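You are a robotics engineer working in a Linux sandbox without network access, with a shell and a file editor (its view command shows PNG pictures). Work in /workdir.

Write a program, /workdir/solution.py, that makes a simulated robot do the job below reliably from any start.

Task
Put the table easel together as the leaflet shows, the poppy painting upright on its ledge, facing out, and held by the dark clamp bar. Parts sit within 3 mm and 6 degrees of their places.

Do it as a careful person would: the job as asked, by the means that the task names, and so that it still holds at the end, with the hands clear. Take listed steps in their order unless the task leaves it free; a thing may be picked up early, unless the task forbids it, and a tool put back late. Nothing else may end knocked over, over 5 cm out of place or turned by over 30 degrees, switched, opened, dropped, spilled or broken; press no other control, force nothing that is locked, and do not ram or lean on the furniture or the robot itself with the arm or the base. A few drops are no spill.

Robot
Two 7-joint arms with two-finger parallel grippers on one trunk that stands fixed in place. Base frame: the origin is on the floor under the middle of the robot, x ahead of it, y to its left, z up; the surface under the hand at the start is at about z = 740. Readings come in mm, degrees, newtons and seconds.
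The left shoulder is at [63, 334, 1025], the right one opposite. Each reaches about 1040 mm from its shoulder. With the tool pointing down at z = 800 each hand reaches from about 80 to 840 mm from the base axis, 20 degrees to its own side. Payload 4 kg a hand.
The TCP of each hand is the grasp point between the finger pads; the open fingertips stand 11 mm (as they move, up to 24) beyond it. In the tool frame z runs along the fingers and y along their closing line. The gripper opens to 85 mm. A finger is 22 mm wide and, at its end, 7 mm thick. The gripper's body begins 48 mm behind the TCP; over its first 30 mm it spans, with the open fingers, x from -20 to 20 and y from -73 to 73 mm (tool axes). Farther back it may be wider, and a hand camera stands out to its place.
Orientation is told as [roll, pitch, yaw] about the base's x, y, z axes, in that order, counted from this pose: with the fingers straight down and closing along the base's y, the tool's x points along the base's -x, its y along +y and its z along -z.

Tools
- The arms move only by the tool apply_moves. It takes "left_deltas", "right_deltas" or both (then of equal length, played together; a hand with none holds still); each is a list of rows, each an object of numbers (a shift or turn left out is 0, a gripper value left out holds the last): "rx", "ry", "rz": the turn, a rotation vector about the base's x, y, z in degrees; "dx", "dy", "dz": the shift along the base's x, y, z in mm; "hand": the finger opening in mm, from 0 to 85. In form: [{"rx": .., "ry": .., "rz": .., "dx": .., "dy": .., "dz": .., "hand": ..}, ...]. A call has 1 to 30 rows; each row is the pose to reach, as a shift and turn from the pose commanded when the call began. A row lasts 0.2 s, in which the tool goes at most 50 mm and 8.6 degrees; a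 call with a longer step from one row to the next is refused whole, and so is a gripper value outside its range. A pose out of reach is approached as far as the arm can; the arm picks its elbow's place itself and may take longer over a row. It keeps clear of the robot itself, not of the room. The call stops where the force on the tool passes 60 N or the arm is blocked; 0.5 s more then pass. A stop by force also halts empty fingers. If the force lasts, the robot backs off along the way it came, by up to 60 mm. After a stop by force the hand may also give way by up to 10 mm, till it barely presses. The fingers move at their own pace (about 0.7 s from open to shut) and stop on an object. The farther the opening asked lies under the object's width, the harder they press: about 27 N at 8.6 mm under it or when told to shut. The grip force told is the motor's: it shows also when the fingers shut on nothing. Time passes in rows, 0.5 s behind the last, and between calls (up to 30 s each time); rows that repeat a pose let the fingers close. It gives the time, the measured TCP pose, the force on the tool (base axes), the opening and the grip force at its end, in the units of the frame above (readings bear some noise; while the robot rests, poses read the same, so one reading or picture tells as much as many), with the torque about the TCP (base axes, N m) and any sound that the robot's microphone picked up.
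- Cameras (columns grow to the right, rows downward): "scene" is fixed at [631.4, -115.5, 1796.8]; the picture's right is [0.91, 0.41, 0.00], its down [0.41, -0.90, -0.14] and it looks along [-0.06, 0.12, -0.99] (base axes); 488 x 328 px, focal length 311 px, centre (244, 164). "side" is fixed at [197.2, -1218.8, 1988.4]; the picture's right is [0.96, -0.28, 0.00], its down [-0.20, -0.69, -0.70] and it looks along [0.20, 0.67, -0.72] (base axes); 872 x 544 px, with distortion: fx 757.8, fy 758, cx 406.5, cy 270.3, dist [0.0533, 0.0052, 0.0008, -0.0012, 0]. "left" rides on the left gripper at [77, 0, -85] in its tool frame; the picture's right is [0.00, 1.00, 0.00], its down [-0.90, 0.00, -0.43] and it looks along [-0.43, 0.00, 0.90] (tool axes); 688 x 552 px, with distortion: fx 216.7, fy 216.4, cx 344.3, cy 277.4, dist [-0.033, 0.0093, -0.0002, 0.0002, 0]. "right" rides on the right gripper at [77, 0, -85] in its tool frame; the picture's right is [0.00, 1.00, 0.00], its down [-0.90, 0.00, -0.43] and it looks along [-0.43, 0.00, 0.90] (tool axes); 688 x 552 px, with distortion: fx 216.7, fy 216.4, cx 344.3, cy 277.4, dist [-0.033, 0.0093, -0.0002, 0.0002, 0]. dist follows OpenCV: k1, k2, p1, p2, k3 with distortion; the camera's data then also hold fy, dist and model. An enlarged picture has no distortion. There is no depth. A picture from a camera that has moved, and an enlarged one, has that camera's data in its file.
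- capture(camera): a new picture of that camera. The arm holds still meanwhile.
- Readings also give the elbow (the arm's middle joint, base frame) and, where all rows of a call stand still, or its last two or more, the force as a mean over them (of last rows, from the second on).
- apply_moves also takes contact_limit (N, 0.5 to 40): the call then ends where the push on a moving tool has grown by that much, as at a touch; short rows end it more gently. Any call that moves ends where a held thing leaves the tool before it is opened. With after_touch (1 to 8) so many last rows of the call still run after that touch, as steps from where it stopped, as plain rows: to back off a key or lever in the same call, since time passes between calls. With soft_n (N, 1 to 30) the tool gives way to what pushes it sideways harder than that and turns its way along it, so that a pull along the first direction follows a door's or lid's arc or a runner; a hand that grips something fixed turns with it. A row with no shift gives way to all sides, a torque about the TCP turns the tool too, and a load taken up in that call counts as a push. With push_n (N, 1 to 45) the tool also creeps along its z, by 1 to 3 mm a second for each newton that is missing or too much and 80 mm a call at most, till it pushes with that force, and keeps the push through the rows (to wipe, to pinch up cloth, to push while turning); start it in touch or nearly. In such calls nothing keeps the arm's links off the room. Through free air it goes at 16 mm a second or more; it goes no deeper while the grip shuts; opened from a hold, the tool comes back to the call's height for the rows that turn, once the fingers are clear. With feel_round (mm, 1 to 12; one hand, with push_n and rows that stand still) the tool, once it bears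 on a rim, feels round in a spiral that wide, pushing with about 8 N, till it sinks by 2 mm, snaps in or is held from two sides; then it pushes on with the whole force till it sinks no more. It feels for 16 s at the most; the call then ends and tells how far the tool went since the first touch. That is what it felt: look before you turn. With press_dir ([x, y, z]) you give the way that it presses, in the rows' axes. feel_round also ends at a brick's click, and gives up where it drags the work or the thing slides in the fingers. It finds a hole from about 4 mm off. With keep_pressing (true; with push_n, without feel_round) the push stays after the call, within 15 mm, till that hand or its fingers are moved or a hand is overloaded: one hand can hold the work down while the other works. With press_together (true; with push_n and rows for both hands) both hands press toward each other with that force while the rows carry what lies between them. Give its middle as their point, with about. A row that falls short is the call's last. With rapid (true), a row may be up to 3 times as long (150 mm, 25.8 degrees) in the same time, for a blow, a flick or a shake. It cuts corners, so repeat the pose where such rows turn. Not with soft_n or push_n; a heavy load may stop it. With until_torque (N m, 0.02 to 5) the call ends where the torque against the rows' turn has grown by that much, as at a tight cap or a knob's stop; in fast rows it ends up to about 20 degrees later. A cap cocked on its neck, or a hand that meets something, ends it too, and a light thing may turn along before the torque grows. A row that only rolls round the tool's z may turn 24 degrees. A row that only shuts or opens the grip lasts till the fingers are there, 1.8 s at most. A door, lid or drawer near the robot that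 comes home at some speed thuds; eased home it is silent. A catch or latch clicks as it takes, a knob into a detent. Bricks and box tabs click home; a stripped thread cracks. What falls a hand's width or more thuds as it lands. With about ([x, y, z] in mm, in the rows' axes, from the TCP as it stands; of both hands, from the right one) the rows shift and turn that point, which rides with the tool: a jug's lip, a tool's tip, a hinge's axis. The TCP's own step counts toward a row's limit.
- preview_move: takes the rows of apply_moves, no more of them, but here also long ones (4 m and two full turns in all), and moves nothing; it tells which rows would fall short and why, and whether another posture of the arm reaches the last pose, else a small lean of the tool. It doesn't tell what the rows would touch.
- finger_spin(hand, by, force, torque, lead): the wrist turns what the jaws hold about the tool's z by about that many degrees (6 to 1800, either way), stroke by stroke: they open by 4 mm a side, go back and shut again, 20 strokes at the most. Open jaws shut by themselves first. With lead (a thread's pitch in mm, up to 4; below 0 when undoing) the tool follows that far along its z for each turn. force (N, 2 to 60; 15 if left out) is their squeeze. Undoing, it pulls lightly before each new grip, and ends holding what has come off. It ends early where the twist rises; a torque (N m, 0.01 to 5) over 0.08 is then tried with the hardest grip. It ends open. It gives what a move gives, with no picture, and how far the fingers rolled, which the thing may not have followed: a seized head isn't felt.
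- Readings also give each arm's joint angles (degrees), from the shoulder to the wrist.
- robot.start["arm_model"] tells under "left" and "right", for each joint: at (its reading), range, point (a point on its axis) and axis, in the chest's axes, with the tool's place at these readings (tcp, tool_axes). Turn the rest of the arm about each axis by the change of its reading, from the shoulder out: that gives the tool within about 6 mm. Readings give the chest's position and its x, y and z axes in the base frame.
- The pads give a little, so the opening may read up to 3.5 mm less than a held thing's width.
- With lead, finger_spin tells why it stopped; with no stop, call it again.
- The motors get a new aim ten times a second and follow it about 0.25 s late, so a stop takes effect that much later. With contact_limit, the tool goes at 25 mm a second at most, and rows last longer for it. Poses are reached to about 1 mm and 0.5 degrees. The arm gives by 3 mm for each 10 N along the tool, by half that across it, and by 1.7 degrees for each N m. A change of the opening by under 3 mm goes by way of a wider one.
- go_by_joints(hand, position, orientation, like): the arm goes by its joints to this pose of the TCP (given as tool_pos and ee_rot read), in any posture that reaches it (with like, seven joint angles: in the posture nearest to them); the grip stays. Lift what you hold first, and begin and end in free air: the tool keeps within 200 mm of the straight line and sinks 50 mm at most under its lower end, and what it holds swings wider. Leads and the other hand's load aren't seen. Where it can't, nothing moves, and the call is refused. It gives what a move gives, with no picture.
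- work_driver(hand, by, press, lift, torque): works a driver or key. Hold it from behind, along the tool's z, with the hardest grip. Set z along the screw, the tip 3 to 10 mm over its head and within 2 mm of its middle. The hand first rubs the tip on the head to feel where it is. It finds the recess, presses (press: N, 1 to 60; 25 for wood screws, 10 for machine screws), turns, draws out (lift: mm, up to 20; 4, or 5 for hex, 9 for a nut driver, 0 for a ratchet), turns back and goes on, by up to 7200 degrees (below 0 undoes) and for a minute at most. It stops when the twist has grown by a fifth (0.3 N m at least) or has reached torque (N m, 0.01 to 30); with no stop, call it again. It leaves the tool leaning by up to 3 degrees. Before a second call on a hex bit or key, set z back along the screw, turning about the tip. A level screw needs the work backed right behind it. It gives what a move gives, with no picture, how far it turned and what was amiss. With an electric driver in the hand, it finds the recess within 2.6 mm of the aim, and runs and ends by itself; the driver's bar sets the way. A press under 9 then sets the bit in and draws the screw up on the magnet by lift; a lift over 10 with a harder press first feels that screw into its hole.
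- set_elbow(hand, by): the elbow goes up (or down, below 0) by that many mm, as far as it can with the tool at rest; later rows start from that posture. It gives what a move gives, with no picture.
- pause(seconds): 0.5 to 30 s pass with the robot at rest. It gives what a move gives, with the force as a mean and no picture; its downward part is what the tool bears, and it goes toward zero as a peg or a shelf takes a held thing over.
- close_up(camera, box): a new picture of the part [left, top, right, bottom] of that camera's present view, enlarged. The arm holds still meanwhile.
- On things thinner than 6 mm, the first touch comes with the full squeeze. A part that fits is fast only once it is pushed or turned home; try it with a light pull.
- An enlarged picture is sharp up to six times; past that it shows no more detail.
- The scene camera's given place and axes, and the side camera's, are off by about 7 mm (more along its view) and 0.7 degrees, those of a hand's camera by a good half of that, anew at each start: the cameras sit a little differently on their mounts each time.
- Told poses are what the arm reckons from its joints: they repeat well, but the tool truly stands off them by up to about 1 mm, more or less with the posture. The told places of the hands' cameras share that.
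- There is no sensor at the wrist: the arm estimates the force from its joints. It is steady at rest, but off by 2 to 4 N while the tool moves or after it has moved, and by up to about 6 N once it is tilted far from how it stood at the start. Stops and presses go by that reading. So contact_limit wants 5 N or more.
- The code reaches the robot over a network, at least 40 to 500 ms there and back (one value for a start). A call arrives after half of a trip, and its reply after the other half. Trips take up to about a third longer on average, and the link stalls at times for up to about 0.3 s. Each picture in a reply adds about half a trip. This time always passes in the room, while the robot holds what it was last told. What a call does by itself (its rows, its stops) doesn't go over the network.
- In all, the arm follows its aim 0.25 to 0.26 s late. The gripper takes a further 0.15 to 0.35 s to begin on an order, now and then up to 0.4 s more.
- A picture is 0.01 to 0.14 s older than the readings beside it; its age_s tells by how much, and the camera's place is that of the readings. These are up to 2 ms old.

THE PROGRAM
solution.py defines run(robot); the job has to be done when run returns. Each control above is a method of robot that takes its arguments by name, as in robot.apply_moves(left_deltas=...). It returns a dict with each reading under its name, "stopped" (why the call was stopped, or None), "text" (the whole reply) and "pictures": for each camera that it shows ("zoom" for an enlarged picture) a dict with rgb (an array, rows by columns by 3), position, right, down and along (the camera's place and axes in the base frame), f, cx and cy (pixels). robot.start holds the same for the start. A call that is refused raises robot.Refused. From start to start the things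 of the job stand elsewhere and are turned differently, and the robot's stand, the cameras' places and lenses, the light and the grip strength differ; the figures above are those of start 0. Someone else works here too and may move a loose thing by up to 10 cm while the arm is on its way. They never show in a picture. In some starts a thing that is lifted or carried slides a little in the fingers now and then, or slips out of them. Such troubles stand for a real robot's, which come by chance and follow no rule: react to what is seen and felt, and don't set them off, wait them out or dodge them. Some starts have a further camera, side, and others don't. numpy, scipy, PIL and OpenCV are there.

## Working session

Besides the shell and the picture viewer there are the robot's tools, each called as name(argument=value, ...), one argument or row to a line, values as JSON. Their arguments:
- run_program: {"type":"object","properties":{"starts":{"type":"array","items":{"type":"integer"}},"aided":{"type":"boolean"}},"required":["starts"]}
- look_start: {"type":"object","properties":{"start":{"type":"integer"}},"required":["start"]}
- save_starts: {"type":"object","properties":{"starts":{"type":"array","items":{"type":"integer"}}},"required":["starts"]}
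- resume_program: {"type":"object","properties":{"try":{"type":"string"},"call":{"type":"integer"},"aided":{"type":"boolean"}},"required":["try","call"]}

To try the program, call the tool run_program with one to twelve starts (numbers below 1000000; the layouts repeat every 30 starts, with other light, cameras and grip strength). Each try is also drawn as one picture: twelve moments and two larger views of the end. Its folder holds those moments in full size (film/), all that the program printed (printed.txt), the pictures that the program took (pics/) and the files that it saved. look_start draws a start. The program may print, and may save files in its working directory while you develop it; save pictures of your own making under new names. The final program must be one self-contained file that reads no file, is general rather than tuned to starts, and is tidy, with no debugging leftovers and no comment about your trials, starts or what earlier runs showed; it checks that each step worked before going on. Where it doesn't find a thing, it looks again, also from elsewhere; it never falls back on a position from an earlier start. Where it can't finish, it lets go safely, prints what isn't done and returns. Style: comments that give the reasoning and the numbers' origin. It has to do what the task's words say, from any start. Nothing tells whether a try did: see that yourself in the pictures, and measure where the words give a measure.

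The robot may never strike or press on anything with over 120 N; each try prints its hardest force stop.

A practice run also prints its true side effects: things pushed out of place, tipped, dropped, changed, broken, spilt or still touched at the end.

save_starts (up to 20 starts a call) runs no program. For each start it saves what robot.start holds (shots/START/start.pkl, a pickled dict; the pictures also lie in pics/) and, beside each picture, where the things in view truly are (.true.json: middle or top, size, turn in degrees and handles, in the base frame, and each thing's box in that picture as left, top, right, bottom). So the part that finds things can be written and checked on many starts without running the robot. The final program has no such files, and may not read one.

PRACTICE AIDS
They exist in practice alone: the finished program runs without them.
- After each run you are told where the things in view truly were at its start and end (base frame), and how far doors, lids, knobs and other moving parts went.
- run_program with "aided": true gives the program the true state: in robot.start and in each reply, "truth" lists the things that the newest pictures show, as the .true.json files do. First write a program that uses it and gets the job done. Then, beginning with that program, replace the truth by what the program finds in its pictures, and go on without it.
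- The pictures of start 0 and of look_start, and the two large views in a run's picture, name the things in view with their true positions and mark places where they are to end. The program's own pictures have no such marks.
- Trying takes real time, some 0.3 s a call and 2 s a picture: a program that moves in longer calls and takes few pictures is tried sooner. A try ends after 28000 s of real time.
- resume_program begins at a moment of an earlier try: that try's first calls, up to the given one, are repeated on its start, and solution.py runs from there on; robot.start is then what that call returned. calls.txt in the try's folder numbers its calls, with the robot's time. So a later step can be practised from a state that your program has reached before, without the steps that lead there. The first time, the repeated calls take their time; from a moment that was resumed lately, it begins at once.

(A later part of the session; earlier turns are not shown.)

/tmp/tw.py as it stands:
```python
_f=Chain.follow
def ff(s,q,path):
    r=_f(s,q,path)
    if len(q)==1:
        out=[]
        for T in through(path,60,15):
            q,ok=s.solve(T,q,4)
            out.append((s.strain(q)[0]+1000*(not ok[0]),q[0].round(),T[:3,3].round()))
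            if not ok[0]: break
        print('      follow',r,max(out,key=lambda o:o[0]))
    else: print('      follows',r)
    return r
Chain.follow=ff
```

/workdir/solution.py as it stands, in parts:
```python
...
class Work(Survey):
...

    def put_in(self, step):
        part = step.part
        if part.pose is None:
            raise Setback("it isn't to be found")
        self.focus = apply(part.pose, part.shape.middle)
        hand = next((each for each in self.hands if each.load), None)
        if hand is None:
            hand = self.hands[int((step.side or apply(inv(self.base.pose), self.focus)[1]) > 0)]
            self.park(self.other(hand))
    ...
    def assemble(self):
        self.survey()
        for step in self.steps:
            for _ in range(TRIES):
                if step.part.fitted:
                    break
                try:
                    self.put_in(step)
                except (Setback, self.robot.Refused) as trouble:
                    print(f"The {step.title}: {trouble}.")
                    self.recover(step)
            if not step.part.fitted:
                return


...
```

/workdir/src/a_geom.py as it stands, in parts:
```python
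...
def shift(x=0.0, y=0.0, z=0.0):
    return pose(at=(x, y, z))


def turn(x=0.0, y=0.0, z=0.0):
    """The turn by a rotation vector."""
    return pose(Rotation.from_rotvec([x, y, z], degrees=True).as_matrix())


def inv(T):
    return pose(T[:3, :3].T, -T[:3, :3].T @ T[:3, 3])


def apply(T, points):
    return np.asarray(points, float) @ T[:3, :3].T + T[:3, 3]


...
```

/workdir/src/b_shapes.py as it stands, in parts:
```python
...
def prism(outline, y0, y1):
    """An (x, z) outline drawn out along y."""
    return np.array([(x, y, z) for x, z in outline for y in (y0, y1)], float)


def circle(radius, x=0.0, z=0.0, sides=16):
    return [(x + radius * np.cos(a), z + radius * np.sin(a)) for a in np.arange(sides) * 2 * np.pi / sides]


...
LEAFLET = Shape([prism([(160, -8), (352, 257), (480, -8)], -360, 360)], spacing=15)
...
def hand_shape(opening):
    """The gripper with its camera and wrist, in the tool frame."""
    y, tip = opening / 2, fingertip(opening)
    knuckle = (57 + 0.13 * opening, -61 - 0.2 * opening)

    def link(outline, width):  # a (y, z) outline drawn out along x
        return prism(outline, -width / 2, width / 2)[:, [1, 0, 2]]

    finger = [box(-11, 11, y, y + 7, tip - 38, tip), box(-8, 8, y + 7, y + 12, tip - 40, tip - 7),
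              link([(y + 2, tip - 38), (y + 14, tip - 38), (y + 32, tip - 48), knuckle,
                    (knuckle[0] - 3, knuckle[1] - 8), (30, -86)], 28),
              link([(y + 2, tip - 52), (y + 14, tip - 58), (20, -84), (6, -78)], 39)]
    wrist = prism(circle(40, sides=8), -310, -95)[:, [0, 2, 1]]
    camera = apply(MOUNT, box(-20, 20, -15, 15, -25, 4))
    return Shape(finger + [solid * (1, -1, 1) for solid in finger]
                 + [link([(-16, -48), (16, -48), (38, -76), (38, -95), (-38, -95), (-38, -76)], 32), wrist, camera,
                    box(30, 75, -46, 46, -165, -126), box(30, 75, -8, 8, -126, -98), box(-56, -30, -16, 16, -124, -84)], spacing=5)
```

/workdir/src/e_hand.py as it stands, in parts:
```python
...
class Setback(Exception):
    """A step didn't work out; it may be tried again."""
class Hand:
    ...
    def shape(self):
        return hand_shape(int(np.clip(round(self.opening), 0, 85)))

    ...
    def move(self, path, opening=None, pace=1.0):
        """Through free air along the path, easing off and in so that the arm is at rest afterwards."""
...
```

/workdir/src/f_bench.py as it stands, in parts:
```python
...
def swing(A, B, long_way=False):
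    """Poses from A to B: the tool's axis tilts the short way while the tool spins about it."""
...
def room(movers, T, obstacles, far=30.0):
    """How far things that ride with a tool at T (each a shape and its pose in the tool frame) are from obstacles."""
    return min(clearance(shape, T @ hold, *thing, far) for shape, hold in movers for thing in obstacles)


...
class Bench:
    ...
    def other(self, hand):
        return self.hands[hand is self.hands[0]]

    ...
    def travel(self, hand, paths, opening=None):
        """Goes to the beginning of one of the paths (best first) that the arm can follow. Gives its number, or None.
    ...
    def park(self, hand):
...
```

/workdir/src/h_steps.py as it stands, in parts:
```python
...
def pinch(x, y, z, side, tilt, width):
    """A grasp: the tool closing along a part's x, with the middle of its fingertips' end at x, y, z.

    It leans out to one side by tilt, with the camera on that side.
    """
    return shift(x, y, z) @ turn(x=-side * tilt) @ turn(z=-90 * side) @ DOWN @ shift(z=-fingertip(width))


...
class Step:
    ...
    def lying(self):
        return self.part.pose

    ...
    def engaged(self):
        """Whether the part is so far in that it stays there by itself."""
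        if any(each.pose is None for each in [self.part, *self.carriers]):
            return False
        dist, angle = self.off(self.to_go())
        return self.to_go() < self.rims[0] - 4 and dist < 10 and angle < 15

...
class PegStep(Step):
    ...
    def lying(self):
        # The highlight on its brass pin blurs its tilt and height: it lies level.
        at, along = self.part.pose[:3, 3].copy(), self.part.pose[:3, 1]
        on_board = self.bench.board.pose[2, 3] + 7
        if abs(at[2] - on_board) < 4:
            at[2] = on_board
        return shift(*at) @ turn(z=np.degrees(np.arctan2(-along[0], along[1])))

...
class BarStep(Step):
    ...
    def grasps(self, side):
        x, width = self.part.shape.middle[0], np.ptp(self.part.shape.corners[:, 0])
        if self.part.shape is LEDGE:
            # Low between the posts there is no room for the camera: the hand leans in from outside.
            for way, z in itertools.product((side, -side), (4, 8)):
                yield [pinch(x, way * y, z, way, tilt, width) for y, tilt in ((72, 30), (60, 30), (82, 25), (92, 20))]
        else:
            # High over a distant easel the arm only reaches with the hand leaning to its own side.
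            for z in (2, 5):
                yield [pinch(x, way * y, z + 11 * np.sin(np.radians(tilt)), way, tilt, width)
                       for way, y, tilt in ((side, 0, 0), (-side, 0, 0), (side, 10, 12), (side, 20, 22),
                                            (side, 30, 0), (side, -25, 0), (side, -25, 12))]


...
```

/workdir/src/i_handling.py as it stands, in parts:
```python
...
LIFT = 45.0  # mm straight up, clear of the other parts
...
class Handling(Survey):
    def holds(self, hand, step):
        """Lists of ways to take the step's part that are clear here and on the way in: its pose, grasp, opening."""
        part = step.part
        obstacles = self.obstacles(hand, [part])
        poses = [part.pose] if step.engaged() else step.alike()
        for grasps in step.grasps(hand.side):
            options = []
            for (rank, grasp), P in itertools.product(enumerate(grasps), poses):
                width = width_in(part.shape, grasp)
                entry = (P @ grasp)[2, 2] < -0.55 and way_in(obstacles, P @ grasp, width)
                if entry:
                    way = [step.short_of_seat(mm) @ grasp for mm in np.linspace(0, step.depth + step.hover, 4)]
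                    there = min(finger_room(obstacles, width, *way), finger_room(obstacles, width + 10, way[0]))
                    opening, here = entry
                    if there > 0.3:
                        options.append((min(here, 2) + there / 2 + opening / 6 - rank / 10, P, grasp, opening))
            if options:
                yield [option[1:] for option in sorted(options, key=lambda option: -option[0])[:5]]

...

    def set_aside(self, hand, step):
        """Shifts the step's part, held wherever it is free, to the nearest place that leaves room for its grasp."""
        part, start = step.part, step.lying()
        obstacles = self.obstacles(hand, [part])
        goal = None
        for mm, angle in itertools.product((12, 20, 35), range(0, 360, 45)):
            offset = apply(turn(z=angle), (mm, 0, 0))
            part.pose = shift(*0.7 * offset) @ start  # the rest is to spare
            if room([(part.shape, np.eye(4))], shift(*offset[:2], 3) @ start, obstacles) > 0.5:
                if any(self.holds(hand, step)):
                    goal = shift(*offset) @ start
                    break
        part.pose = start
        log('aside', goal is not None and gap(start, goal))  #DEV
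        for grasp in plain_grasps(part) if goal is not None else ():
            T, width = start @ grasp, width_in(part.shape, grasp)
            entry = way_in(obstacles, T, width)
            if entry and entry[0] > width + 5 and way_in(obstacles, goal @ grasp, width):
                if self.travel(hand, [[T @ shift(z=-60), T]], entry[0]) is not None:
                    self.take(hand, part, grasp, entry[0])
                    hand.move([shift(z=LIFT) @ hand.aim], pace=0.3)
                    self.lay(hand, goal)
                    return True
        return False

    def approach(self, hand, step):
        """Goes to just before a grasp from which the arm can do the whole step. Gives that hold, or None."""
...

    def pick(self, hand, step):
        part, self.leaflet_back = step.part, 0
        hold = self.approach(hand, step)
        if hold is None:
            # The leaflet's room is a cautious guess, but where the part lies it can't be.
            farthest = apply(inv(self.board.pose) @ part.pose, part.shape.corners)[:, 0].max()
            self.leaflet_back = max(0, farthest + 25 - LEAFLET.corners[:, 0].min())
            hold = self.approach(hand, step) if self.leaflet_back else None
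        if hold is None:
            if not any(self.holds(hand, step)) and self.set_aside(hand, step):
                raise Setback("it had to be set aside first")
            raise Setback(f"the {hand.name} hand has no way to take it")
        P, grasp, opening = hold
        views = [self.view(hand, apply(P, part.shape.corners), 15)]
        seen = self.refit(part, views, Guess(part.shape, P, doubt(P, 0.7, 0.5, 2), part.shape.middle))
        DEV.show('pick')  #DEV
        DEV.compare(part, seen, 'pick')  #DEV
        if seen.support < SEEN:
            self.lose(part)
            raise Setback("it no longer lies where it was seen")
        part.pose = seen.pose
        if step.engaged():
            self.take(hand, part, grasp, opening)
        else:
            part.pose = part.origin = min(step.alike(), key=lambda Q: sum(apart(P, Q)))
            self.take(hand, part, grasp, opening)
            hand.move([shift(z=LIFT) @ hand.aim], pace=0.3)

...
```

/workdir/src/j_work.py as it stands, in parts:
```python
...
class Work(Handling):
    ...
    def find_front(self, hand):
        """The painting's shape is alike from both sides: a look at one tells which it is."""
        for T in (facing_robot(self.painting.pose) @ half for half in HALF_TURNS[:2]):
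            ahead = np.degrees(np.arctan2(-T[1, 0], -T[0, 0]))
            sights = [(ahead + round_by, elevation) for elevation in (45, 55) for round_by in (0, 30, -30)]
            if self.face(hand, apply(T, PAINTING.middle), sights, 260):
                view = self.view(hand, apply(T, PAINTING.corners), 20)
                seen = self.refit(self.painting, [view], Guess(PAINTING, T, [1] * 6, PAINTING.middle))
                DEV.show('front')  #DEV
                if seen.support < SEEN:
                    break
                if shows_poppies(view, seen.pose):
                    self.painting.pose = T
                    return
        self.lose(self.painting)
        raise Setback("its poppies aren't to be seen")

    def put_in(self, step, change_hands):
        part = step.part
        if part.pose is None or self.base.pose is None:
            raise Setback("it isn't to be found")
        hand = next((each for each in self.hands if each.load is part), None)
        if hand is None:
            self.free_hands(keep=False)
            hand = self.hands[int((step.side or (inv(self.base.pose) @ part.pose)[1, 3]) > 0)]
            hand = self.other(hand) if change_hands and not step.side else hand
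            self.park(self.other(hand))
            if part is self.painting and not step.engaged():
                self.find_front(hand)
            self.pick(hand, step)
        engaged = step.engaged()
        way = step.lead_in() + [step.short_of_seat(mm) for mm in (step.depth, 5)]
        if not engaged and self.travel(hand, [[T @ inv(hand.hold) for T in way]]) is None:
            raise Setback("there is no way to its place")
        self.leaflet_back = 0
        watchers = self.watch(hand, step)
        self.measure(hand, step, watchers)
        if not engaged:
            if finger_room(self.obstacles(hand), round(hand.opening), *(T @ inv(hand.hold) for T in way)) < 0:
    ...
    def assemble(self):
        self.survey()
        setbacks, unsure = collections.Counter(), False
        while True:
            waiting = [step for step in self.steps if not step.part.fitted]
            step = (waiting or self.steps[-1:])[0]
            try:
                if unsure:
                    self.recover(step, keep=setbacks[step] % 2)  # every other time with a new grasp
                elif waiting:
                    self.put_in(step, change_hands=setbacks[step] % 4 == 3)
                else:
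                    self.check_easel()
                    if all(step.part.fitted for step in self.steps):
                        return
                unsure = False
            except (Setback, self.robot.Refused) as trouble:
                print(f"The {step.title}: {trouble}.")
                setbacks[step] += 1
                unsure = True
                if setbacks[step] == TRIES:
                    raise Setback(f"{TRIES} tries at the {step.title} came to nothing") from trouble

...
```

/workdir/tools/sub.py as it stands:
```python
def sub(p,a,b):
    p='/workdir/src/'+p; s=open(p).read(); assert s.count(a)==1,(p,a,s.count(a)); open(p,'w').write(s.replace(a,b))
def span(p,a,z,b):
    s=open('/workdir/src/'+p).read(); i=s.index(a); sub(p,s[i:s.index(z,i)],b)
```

```bash
cd /workdir && export OMP_NUM_THREADS=1 OPENBLAS_NUM_THREADS=1; export TWEAK="exec(open('/tmp/tw.py').read());TRIES=1"; python3 tools/fake.py 5 -v > /tmp/f1.txt 2>&1 &  cd /workdir; python3 tools/fake.py 14 -v >/tmp/f2.txt 2>&1; wait; grep -B24 -m1 'grasp top' /tmp/f1.txt; echo; grep -B60 -m1 'The ledge' /tmp/f2.txt | cut -c1-170
```

```text
      follow [inf] (np.float64(1010.0), array([-22.,  13.,  11., 145., -73.,  39.,  34.]), array([ 347., -295.,  885.]))
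      follow [inf] (np.float64(1018.6757903049687), array([-18.,   6.,   2., 143., -63.,  39., 175.]), array([ 359., -250.,  923.]))
      follow [inf] (np.float64(1012.8778028332462), array([  8.,   1., -13., 145.,  20.,   8.,   3.]), array([ 349., -233.,  899.]))
      follow [inf] (np.float64(1022.7748559887049), array([   8.,    1.,  -12.,  145.,   17.,    8., -175.]), array([ 349., -233.,  899.]))
      follow [inf] (np.float64(1012.8778028332462), array([  8.,   1., -13., 145.,  20.,   8.,   3.]), array([ 349., -233.,  899.]))
      follow [inf] (np.float64(1022.7748559887049), array([   8.,    1.,  -12.,  145.,   17.,    8., -175.]), array([ 349., -233.,  899.]))
      follow [inf] (np.float64(1010.0), array([-10.,   3.,   2., 145., -65.,  30.,  14.]), array([ 356., -246.,  917.]))
      follow [inf] (np.float64(1019.2113699220188), array([ -9.,   2.,   1., 144., -62.,  31., 175.]), array([ 358., -239.,  924.]))
      follow [inf] (np.float64(1010.0), array([-10.,   3.,   2., 145., -65.,  30.,  14.]), array([ 356., -246.,  917.]))
      follow [inf] (np.float64(1019.2113699220188), array([ -9.,   2.,   1., 144., -62.,  31., 175.]), array([ 358., -239.,  924.]))
      follow [inf] (np.float64(1011.2404096164174), array([ -2.,   1.,  -5., 145., -67.,  14., 106.]), array([ 350., -250.,  899.]))
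      follow [inf] (np.float64(1010.6996088911332), array([  -5.,    0.,   -7.,  145.,  -61.,   16., -105.]), array([ 353., -241.,  908.]))
      follow [inf] (np.float64(1011.2404096164174), array([ -2.,   1.,  -5., 145., -67.,  14., 106.]), array([ 350., -250.,  899.]))
      follow [inf] (np.float64(1010.6996088911332), array([  -5.,    0.,   -7.,  145.,  -61.,   16., -105.]), array([ 353., -241.,  908.]))
      follows [inf inf inf inf inf inf inf inf inf inf]
      follows [inf inf inf inf inf inf inf inf inf inf]
      follows [inf inf inf inf inf inf inf inf inf inf]
      follows [inf inf inf inf inf inf inf inf inf inf]
      follows [inf inf inf inf inf inf inf inf inf inf]
      follows [inf inf inf inf inf inf inf inf inf inf]
      follows [inf inf inf inf inf inf inf inf inf inf]
      follows [inf inf inf inf inf inf inf inf inf inf]
      follows [inf inf inf inf inf inf inf inf inf inf]
      follows [inf inf inf inf inf inf inf inf inf inf]
grasp top rail 5 10 None

   l [605.  66. 841.] [  0. -15. 180.] [ 22.  63.  -4.  42.  -3.  89. -23.] 
INSPECT right peg 0 [0. 0. 0. 0. 0. 0.] (np.float64(0.0), np.float64(0.0))
   r [ 466. -143.  940.] [-26. -12.  96.] [ 40.  11.  21. 125. -25.  18. -86.] 
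      follow [0.01] (np.float64(0.36937008833327056), array([ 36.,   8.,  23., 120., -19.,  31., -79.]), array([ 462., -187.,  965.]))
      follow [inf] (np.float64(1010.1235102332624), array([  55.,    7.,   51.,  117.,  -20.,   42., -175.]), array([ 459., -224.,  986.]))
      follow [0.03] (np.float64(0.40208173892525495), array([ 40.,   8.,  27., 121., -18.,  31., -87.]), array([ 462., -187.,  965.]))
      follow [inf] (np.float64(1010.0), array([ -5.,   7.,  -1.,  99.,  -4.,  68., 175.]), array([ 448., -335., 1049.]))
      follow [0.] (np.float64(0.5341047717482578), array([ 36.,   9.,  21., 122., -19.,  28., -76.]), array([ 463., -176.,  959.]))
      follow [inf] (np.float64(1010.0780054488077), array([  54.,    7.,   51.,  115.,  -18.,   46., -175.]), array([ 457., -238.,  994.]))
      follow [0.06] (np.float64(0.4386265751221192), array([ 43.,   8.,  30., 121., -18.,  31., -95.]), array([ 462., -187.,  965.]))
      follow [inf] (np.float64(1010.0), array([ -7.,   8.,   0.,  94.,  -3.,  74., 175.]), array([ 446., -365., 1065.]))
      follow [0.] (np.float64(0.7274159295526406), array([ 37.,   9.,  20., 123., -20.,  25., -77.]), array([ 464., -165.,  953.]))
      follow [inf] (np.float64(1010.0676661721674), array([  52.,    7.,   53.,  112.,  -16.,   51., -175.]), array([ 455., -261., 1007.]))
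      follow [1.41] (np.float64(1.4111749521189818), array([  31.,   14.,   54.,   88.,  -11.,   84., -156.]), array([ 442., -405., 1088.]))
      follow [inf] (np.float64(1010.0), array([ -6.,  10.,   5.,  89.,  -2.,  80., 175.]), array([ 443., -393., 1081.]))
      follow [0.] (np.float64(0.8684515044868999), array([ 37.,  10.,  20., 123., -21.,  23., -77.]), array([ 465., -159.,  950.]))
      follow [inf] (np.float64(1010.060078924031), array([  48.,    7.,   53.,  107.,  -14.,   59., -175.]), array([ 452., -290., 1023.]))
      follow [inf] (np.float64(1010.1262903878545), array([  42.,   11.,   60.,   96.,  -14.,   75., -175.]), array([ 446., -362., 1063.]))
      follow [0.14] (np.float64(0.9246672520242682), array([ 37.,  10.,  19., 123., -21.,  22., -76.]), array([ 465., -157.,  949.]))
      follow [0.01] (np.float64(1.617971278299533), array([ 40.,  11.,  21., 125., -25.,  18., -86.]), array([ 466., -143.,  940.]))
   r [ 442. -405. 1088.] [  0.   0. 135.] [ 15.  11.  33.  88.  -6.  83. -27.] 
   r [ 442. -405. 1088.] [  0.   0. 135.] [ 15.  11.  33.  88.  -6.  83. -27.] 85.0
      follow [inf] (np.float64(1015.5068253397424), array([ 43.,  56., -16.,  18.,  28., 117.,  14.]), array([ 510.,  -30., 1065.]))
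      follow [inf] (np.float64(1011.2930395878801), array([-42.,  63., -67.,  90.,  37.,  61., 175.]), array([542., 286., 831.]))
      follow [inf] (np.float64(1010.3852492386353), array([  33.,   23.,   21.,   68.,  -12.,   89., -175.]), array([ 508.,  144., 1100.]))
      follow [inf] (np.float64(1011.2930395878801), array([-42.,  63., -67.,  90.,  37.,  61., 175.]), array([542., 286., 831.]))
      follow [inf] (np.float64(1025.8000297468102), array([ 49.,  69., -12.,   2.,  31., 117.,  33.]), array([ 509.,  -64., 1066.]))
      follow [inf] (np.float64(1011.276764320447), array([-42.,  63., -69.,  91.,  42.,  63., 175.]), array([540., 295., 833.]))
      follow [inf] (np.float64(1010.4525170999813), array([  34.,   23.,   23.,   68.,  -12.,   89., -175.]), array([ 508.,  145., 1101.]))
      follow [inf] (np.float64(1011.276764320447), array([-42.,  63., -69.,  91.,  42.,  63., 175.]), array([540., 295., 833.]))
      follow [inf] (np.float64(1024.9954421848304), array([ 48.,  65., -13.,   2.,  27., 117.,  29.]), array([ 509.,  -70., 1067.]))
      follow [inf] (np.float64(1011.0387569014238), array([-40.,  60., -66.,  91.,  41.,  63., 175.]), array([540., 298., 835.]))
      follow [inf] (np.float64(1010.5308081406216), array([  36.,   24.,   26.,   68.,  -13.,   90., -175.]), array([ 508.,  146., 1102.]))
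      follow [inf] (np.float64(1011.0387569014238), array([-40.,  60., -66.,  91.,  41.,  63., 175.]), array([540., 298., 835.]))
      follows [inf inf inf inf inf inf inf inf inf inf]
      follows [inf inf inf inf inf inf inf inf inf inf]
      follows [inf inf inf inf inf inf inf inf inf inf]
      follows [inf inf inf inf inf inf inf inf inf inf]
      follows [inf inf inf inf inf inf inf inf inf inf]
      follows [inf inf inf inf inf inf inf inf inf inf]
grasp ledge 3 6 None
      follow [inf] (np.float64(1016.6124741687197), array([ 43.,  53., -16.,  14.,  29., 117.,  17.]), array([ 498.,  -14., 1104.]))
      follow [inf] (np.float64(1011.2722840906638), array([-42.,  63., -67.,  90.,  37.,  61., 175.]), array([542., 286., 834.]))
      follow [inf] (np.float64(1010.420260571084), array([  33.,   23.,   21.,   68.,  -12.,   90., -175.]), array([ 508.,  144., 1104.]))
      follow [inf] (np.float64(1011.2722840906638), array([-42.,  63., -67.,  90.,  37.,  61., 175.]), array([542., 286., 834.]))
      follow [inf] (np.float64(1014.4300031767887), array([ 42.,  54., -16.,  20.,  25., 117.,  13.]), array([ 509.,  -35., 1070.]))
      follow [inf] (np.float64(1011.256894205631), array([-42.,  63., -69.,  91.,  41.,  63., 175.]), array([540., 295., 836.]))
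      follow [inf] (np.float64(1010.4958656178902), array([  34.,   23.,   23.,   67.,  -12.,   90., -175.]), array([ 508.,  145., 1105.]))
      follow [inf] (np.float64(1011.256894205631), array([-42.,  63., -69.,  91.,  41.,  63., 175.]), array([540., 295., 836.]))
      follow [inf] (np.float64(1025.1305372542806), array([ 48.,  65., -13.,   2.,  27., 117.,  30.]), array([ 509.,  -70., 1071.]))
      follow [inf] (np.float64(1011.0220695549488), array([-40.,  59., -66.,  91.,  41.,  63., 175.]), array([540., 298., 838.]))
      follow [inf] (np.float64(1010.5822498396092), array([  36.,   24.,   26.,   67.,  -13.,   91., -175.]), array([ 508.,  146., 1106.]))
      follow [inf] (np.float64(1011.0220695549488), array([-40.,  59., -66.,  91.,  41.,  63., 175.]), array([540., 298., 838.]))
      follows [inf inf inf inf inf inf inf inf inf inf]
      follows [inf inf inf inf inf inf inf inf inf inf]
      follows [inf inf inf inf inf inf inf inf inf inf]
      follows [inf inf inf inf inf inf inf inf inf inf]
      follows [inf inf inf inf inf inf inf inf inf inf]
      follows [inf inf inf inf inf inf inf inf inf inf]
grasp ledge 3 6 None
The ledge: the left hand has no way to take it.
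```

```bash
cd /workdir && python3 - <<'E'
exec(open('tools/sub.py').read())
sub('b_shapes.py','''    wrist = prism(circle(40, sides=8), -310, -95)[:, [0, 2, 1]]
''','''    # The wrist widens in this model, to leave more room where it swings wider.
    wrist = np.array([(x, y, z) for radius, z in ((41, -95), (62, -340)) for x, y in circle(radius, sides=8)])
''')
sub('h_steps.py','''            for way, z in itertools.product((side, -side), (4, 8)):
                yield [pinch(x, way * y, z, way, tilt, width)''','''            for z in (4, 8):
                yield [pinch(x, side * y, z, side, tilt, width)''')
span('i_handling.py','    def set_aside','        part.pose = start','''    def set_aside(self, hand, step):
        """Shifts the step's part or turns it round, held wherever it is free, so that there is room for its grasp."""
        part, start = step.part, step.lying()
        obstacles, middle = self.obstacles(hand, [part]), apply(start, part.shape.middle)
        offsets = [apply(turn(z=angle), (mm, 0, 0)) for mm in (12, 20, 35) for angle in range(0, 360, 45)]
        goal = None
        for offset, yaw in itertools.product([np.zeros(3)] + offsets, (0, 180) if part is self.ledge else (0,)):
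            turned = shift(*middle) @ turn(z=yaw) @ shift(*-middle) @ start
            part.pose = shift(*0.7 * offset) @ turned  # the rest is to spare
            if room([(part.shape, np.eye(4))], shift(*offset[:2], 3) @ turned, obstacles) > 0.5:
                if any(self.holds(hand, step)):
                    goal = shift(*offset) @ turned
                    break
''')
sub('i_handling.py','turned = shift(*middle) @ turn(z=yaw) @ shift(*-middle) @ start','turned = start @ shift(*middle) @ turn(z=yaw) @ shift(*-middle)')
sub('i_handling.py','self.obstacles(hand, [part]), apply(start, part.shape.middle)','self.obstacles(hand, [part]), part.shape.middle')
sub('i_handling.py','if self.travel(hand, [[T @ shift(z=-60), T]], entry[0]) is not None:','''paths = [[T @ shift(z=-60)] + swing(T, goal @ grasp, long_way) for long_way in (False, True)]
                if self.travel(hand, paths, entry[0]) is not None:''')
span('i_handling.py','    def pick','        views = [self.view','''    def reach_for(self, step):
        """Brings the nearer hand, or else the other, to just before a grasp. Gives that hand and its hold."""
        part = step.part
        nearer = self.nearer_hand(step)
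        # The leaflet's room is a cautious guess, but where the part lies it can't be.
        farthest = apply(inv(self.board.pose) @ part.pose, part.shape.corners)[:, 0].max()
        for hand in [nearer] if step.side else [nearer, self.other(nearer)]:
            for self.leaflet_back in sorted({0, max(0, farthest + 25 - LEAFLET.corners[:, 0].min())}):
                self.park(self.other(hand))
                hold = self.approach(hand, step)
                if hold:
                    return hand, hold
        self.park(self.other(nearer))
        if not any(self.holds(nearer, step)) and self.set_aside(nearer, step):
            raise Setback("it had to be set aside first")
        raise Setback("there is no way to take it")

    def pick(self, step):
        """Takes the step's part, after a look from close by. Gives the hand that has it."""
        part = step.part
        hand, (P, grasp, opening) = self.reach_for(step)
''')
sub('i_handling.py','''            hand.move([shift(z=LIFT) @ hand.aim], pace=0.3)

''','''            hand.move([shift(z=LIFT) @ hand.aim], pace=0.3)
        return hand

''')
sub('i_handling.py','''    def holds(self''','''    def nearer_hand(self, step):
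        return self.hands[int((step.side or (inv(self.base.pose) @ step.part.pose)[1, 3]) > 0)]

    def holds(self''')
span('j_work.py','            hand = self.hands[int(','        engaged = step','''            if part is self.painting and not step.engaged():
                self.find_front(self.nearer_hand(step))
            hand = self.pick(step)
''')
sub('j_work.py','''tells which it is."""
''','''tells which it is."""
        self.park(self.other(hand))
''')
sub('j_work.py','def put_in(self, step, change_hands):','def put_in(self, step):')
sub('j_work.py','self.put_in(step, change_hands=setbacks[step] % 4 == 3)','self.put_in(step)')
E
export OMP_NUM_THREADS=1 OPENBLAS_NUM_THREADS=1; (python3 tools/fake.py 5 10 29 > /tmp/f1.txt 2>&1 &  python3 tools/fake.py 22 14 26 >/tmp/f2.txt 2>&1; wait); cat /tmp/f1.txt /tmp/f2.txt | uniq -c
```

```text
      1 5 ok t=516 calls=177 strain=8.1 cpu=39 |lepo |ripo posture:r gbj |lepe |ripe |le |pa |clba |tora
      1 10 ok t=532 calls=180 strain=5.4 cpu=30 |lepo |ripo |lepe |ripe |le |pa |clba |tora
      1 29 ok t=534 calls=178 strain=5.8 cpu=32 |lepo |ripo posture:r gbj |lepe |ripe |le |pa |clba |tora
      1 22 ok t=518 calls=176 strain=8.0 cpu=40 |lepo |ripo |lepe |ripe |le |pa |clba |tora
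      1 The ledge: it had to be set aside first.
      1 14 ok t=563 calls=192 strain=8.0 cpu=36 |lepo |ripo posture:r gbj |lepe |ripe |le aside:[ |le |pa |clba |tora
      1 The ledge: it had to be set aside first.
      1 26 ok t=558 calls=191 strain=5.6 cpu=31 |lepo |ripo |lepe |ripe |le aside:[ |le |pa |clba |tora
```

```bash
cd /workdir && wc -l src/*.py && cat src/a_geom.py src/b_shapes.py
```

```text
   78 src/a_geom.py
  151 src/b_shapes.py
  273 src/c_vision.py
   89 src/d_kin.py
   89 src/dev_rec.py
  154 src/e_hand.py
  168 src/f_bench.py
  160 src/g_survey.py
  238 src/h_steps.py
  155 src/i_handling.py
  282 src/j_work.py
   78 src/probe_lib.py
 1915 total
import collections
import contextlib
import functools
import itertools

import cv2
import numpy as np
from scipy.spatial import ConvexHull
from scipy.spatial.transform import Rotation

# ---------------------------------------------------------------------------
# Poses: 4x4 matrices in mm; angles in degrees
# ---------------------------------------------------------------------------


def unit(v):
    v = np.asarray(v, float)
    return v / np.maximum(np.linalg.norm(v, axis=-1, keepdims=True), 1e-12)


def pose(axes=np.eye(3), at=(0, 0, 0)):
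    T = np.eye(4)
    T[:3, :3], T[:3, 3] = axes, at
    return T


def shift(x=0.0, y=0.0, z=0.0):
    return pose(at=(x, y, z))


def turn(x=0.0, y=0.0, z=0.0):
    """The turn by a rotation vector."""
    return pose(Rotation.from_rotvec([x, y, z], degrees=True).as_matrix())


def inv(T):
    return pose(T[:3, :3].T, -T[:3, :3].T @ T[:3, 3])


def apply(T, points):
    return np.asarray(points, float) @ T[:3, :3].T + T[:3, 3]


def rotvec(R):
    return Rotation.from_matrix(R).as_rotvec(degrees=True)


def gap(A, B):
    """Shift and rotation vector (base axes) that lead from pose A to pose B."""
    return np.r_[B[:3, 3] - A[:3, 3], rotvec(B[:3, :3] @ A[:3, :3].T)]


def apart(A, B):
    """Distance and angle between two poses."""
    g = gap(A, B)
    return np.linalg.norm(g[:3]), np.linalg.norm(g[3:])


def moved(A, g):
    """The inverse of gap()."""
    return pose(turn(*g[3:])[:3, :3] @ A[:3, :3], A[:3, 3] + g[:3])


def between(A, B, mm, degrees):
    """Poses from A (left out) to B, in equal steps no longer than given."""
    dist, angle = apart(A, B)
    n = int(max(1, np.ceil(dist / mm), np.ceil(angle / degrees)))
    g = gap(A, B)
    return [moved(A, g * i / n) for i in range(1, n + 1)]


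def through(poses, mm, degrees):
    return [T for A, B in zip(poses, poses[1:]) for T in between(A, B, mm, degrees)]


DOWN = pose(np.diag([-1.0, 1.0, -1.0]))  # the tool at roll = pitch = yaw = 0


# ---------------------------------------------------------------------------
# Shapes: unions of convex solids, for fitting pictures and for keeping clear
# ---------------------------------------------------------------------------

# The hand camera on its mount as told (tool frame; its x right, y down, z ahead).
MOUNT = shift(77, 0, -84.6) @ turn(y=-25.46) @ turn(z=90)


def box(x0, x1, y0, y1, z0, z1):
    return np.array(list(itertools.product((x0, x1), (y0, y1), (z0, z1))), float)


def prism(outline, y0, y1):
    """An (x, z) outline drawn out along y."""
    return np.array([(x, y, z) for x, z in outline for y in (y0, y1)], float)


def circle(radius, x=0.0, z=0.0, sides=16):
    return [(x + radius * np.cos(a), z + radius * np.sin(a)) for a in np.arange(sides) * 2 * np.pi / sides]


class Shape:
    """Solids (each given by its corners), and the rims of holes: (corners, outward normal of the face)."""

    def __init__(self, solids, rims=(), spacing=2.5, rounding=0.0):
        self.solids, self.rims, self.planes = solids, rims, []
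        self.corners = np.vstack(solids)
        self.middle = (self.corners.min(0) + self.corners.max(0)) / 2
        self.radius = np.linalg.norm(self.corners - self.middle, axis=1).max()
        edges = []  # two ends, the normals of the two faces, the solid's number, the edge's radius
        for k, (corners, radius) in enumerate(zip(solids, np.broadcast_to(rounding, len(solids)))):
            planes = np.unique(ConvexHull(corners).equations.round(5) + 0.0, axis=0)
            self.planes.append(planes)
            on = np.abs(corners @ planes[:, :3].T + planes[:, 3]) < 0.02
            for i, j in zip(*np.nonzero(np.triu(on.T.astype(int) @ on == 2, 1))):
                edges.append((*corners[on[:, i] & on[:, j]], planes[i, :3], planes[j, :3], k, radius))
        for corners, normal in rims:
            for a, b in zip(corners, np.roll(corners, 1, 0)):
                edges.append((a, b, normal, unit(corners.mean(0) - (a + b) / 2), -1, 0.0))
        rows = []
        for number, (a, b, n1, n2, k, radius) in enumerate(edges):
            count = max(1, round(np.linalg.norm(b - a) / (spacing if k >= 0 else 1.5)))
            t = (np.arange(count)[:, None] + 0.5) / count
            rows.append(np.c_[a + t * (b - a), np.tile(np.r_[unit(b - a), n1, n2, k, radius, number], (count, 1))])
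        rows = np.vstack(rows)
        self.cloud = rows[:, :3]
        # Where two solids meet there is no edge to be seen.
        for k, planes in enumerate(self.planes):
            inside = (rows[:, :3] @ planes[:, :3].T + planes[:, 3]).max(1) < 0.05
            rows = rows[~inside | (rows[:, 12] == k) | (rows[:, 12] < 0)]
        self.points, self.tangents, self.normal1, self.normal2 = (rows[:, i:i + 3] for i in (0, 3, 6, 9))
        self.is_rim, self.rounding, self.edge = rows[:, 12] < 0, rows[:, 13], rows[:, 14].astype(int)

    def distance(self, points):
        """How far points lie outside (a lower bound; below 0 inside)."""
        return np.min([(planes[:, :3] @ points.T + planes[:, 3:]).max(0) for planes in self.planes], 0)

    def hides(self, points, eye, grown=0.0):
        """Which points it hides from the eye."""
        hidden = np.zeros(len(points), bool)
        for planes in self.planes:
            at_eye = (planes[:, :3] @ eye + planes[:, 3] - grown)[:, None]
            if at_eye.max() < 0:  # the camera's own housing
                continue
            at_point = planes[:, :3] @ points.T + planes[:, 3:] - grown
            slope = at_eye - at_point
            cut = -at_point / np.where(np.abs(slope) < 1e-9, 1e-9, slope)
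            enter = np.where(slope <= -1e-9, cut, 0).max(0).clip(0, None)
            leave = np.where(slope > -1e-9, cut, 1).min(0).clip(None, 1)
            hidden |= enter < leave
        return hidden


def clearance(a, A, b, B, far=30.0):
    """The room between shape a at pose A and shape b at pose B; no more than far."""
    room = far
    for one, other, T in ((a, b, inv(B) @ A), (b, a, inv(A) @ B)):
        low, high = other.corners.min(0) - far, other.corners.max(0) + far
        corners = apply(T, one.corners)
        if (corners.max(0) < low).any() or (corners.min(0) > high).any():
            return far
        points = apply(T, one.cloud)
        points = points[((points > low) & (points < high)).all(1)]
        if len(points):
            room = min(room, other.distance(points).min())
    return room


def mortises(half_x, half_y, *faces):
    """The rims of the two rectangular holes for the posts, on faces given as (z, +1 or -1)."""
    return [(np.array([(i * half_x, y + j * half_y, z) for i, j in ((-1, -1), (1, -1), (1, 1), (-1, 1))]),
             np.array([0.0, 0.0, way])) for y in (-POST_Y, POST_Y) for z, way in faces]


# The kit, as measured in calibrated close-ups. Each part's axes are those of the finished easel:
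# x to its back, y to the robot's left, z up. The bars have their origin under the middle between
# their two holes, a post in its foot, a peg where head and shaft meet.
POST_Y = 60.0
HOLE_Z = 62.0  # a post's peg hole, above its foot
BASE = Shape([box(-20, 20, -90, 90, 0, 38), box(-75, 75, 90, 112, 0, 26), box(-75, 75, -112, -90, 0, 26)],
             mortises(10.3, 7.3, (38, 1)), rounding=[0.5, 2, 2])
POST = Shape([prism([(-10, 0), (10, 0), (10, 225), (6, 240), (-6, 240), (-10, 225)], -7, 7),
              prism([(-6, 240), (6, 240), (6, 251), (2.5, 258), (-2.5, 258), (-6, 251)], -4, 4)],
             [(prism(circle(3.3, z=HOLE_Z), 7 * way, 0)[::2], np.array([0.0, way, 0.0])) for way in (-1, 1)],
             rounding=0.8)
PEG = Shape([np.vstack([prism(circle(7), 0, 16.5), prism(circle(5.5), 18, 0)[::2]]),
             np.vstack([prism(circle(3), -16.7, 0), prism(circle(1.8), -18, 0)[::2]])], spacing=1.2)
LEDGE = Shape([box(-47, 16, -105, 105, 0, 14), box(-28, 16, -80, 80, 14, 28),
               prism([(-47, 14), (-42, 14), (-42, 21), (-44, 25), (-47, 25)], -105, 105)],
              mortises(10.6, 7.6, (28, 1), (0, -1)), rounding=0.5)
CLAMP = Shape([box(-28, 16, -85, 85, 0, 22), box(-28, -24, -30, 30, -7, 0)],
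              mortises(10.7, 7.7, (22, 1), (0, -1)), rounding=0.5)
RAIL = Shape([box(-12, 12, -80, 80, 0, 14)], mortises(6.5, 4.5, (14, 1), (0, -1)), rounding=0.5)
PAINTING = Shape([box(-5, 5, -90, 90, 0, 120)])
# The drawing board, from the middle of its top: the plate, four battens, the painting's stand, the pegs' cradles.
BOARD = Shape([box(-150, 150, -400, 400, -8, 0)]
              + [box(-125, end, y - 5, y + 5, 0, 8) for y, end in ((320, 100), (190, 100), (-190, -15), (-310, -15))]
              + [box(x, x + 7, -300, -180, 0, 14) for x in (32.5, 50.5)]
              + [box(x, x + 3, y, y + 16, 0, 3) for x in (-114, -99) for y in (-68, 52)], spacing=5)
# Only to keep clear of, also from the board's top: the table, and the room behind the board in which
# the leaflet leans back (265 mm high, at 54 degrees).
TABLE = Shape([box(-400, 700, -800, 800, -60, -8)], spacing=200)
LEAFLET = Shape([prism([(160, -8), (352, 257), (480, -8)], -360, 360)], spacing=15)


def fingertip(opening):
    """How far the fingertips stand beyond the TCP: they swing on 57 mm links, from 11 mm when open."""
    return np.sqrt(57.15 ** 2 - (opening / 2 - 4.9) ** 2) - 33


@functools.lru_cache(None)
def hand_shape(opening):
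    """The gripper with its camera and wrist, in the tool frame."""
    y, tip = opening / 2, fingertip(opening)
    knuckle = (57 + 0.13 * opening, -61 - 0.2 * opening)

    def link(outline, width):  # a (y, z) outline drawn out along x
        return prism(outline, -width / 2, width / 2)[:, [1, 0, 2]]

    finger = [box(-11, 11, y, y + 7, tip - 38, tip), box(-8, 8, y + 7, y + 12, tip - 40, tip - 7),
              link([(y + 2, tip - 38), (y + 14, tip - 38), (y + 32, tip - 48), knuckle,
                    (knuckle[0] - 3, knuckle[1] - 8), (30, -86)], 28),
              link([(y + 2, tip - 52), (y + 14, tip - 58), (20, -84), (6, -78)], 39)]
    # The wrist widens in this model, to leave more room where it swings wider.
    wrist = np.array([(x, y, z) for radius, z in ((41, -95), (62, -340)) for x, y in circle(radius, sides=8)])
    camera = apply(MOUNT, box(-20, 20, -15, 15, -25, 4))
    return Shape(finger + [solid * (1, -1, 1) for solid in finger]
                 + [link([(-16, -48), (16, -48), (38, -76), (38, -95), (-38, -95), (-38, -76)], 32), wrist, camera,
                    box(30, 75, -46, 46, -165, -126), box(30, 75, -8, 8, -126, -98), box(-56, -30, -16, 16, -124, -84)], spacing=5)
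```

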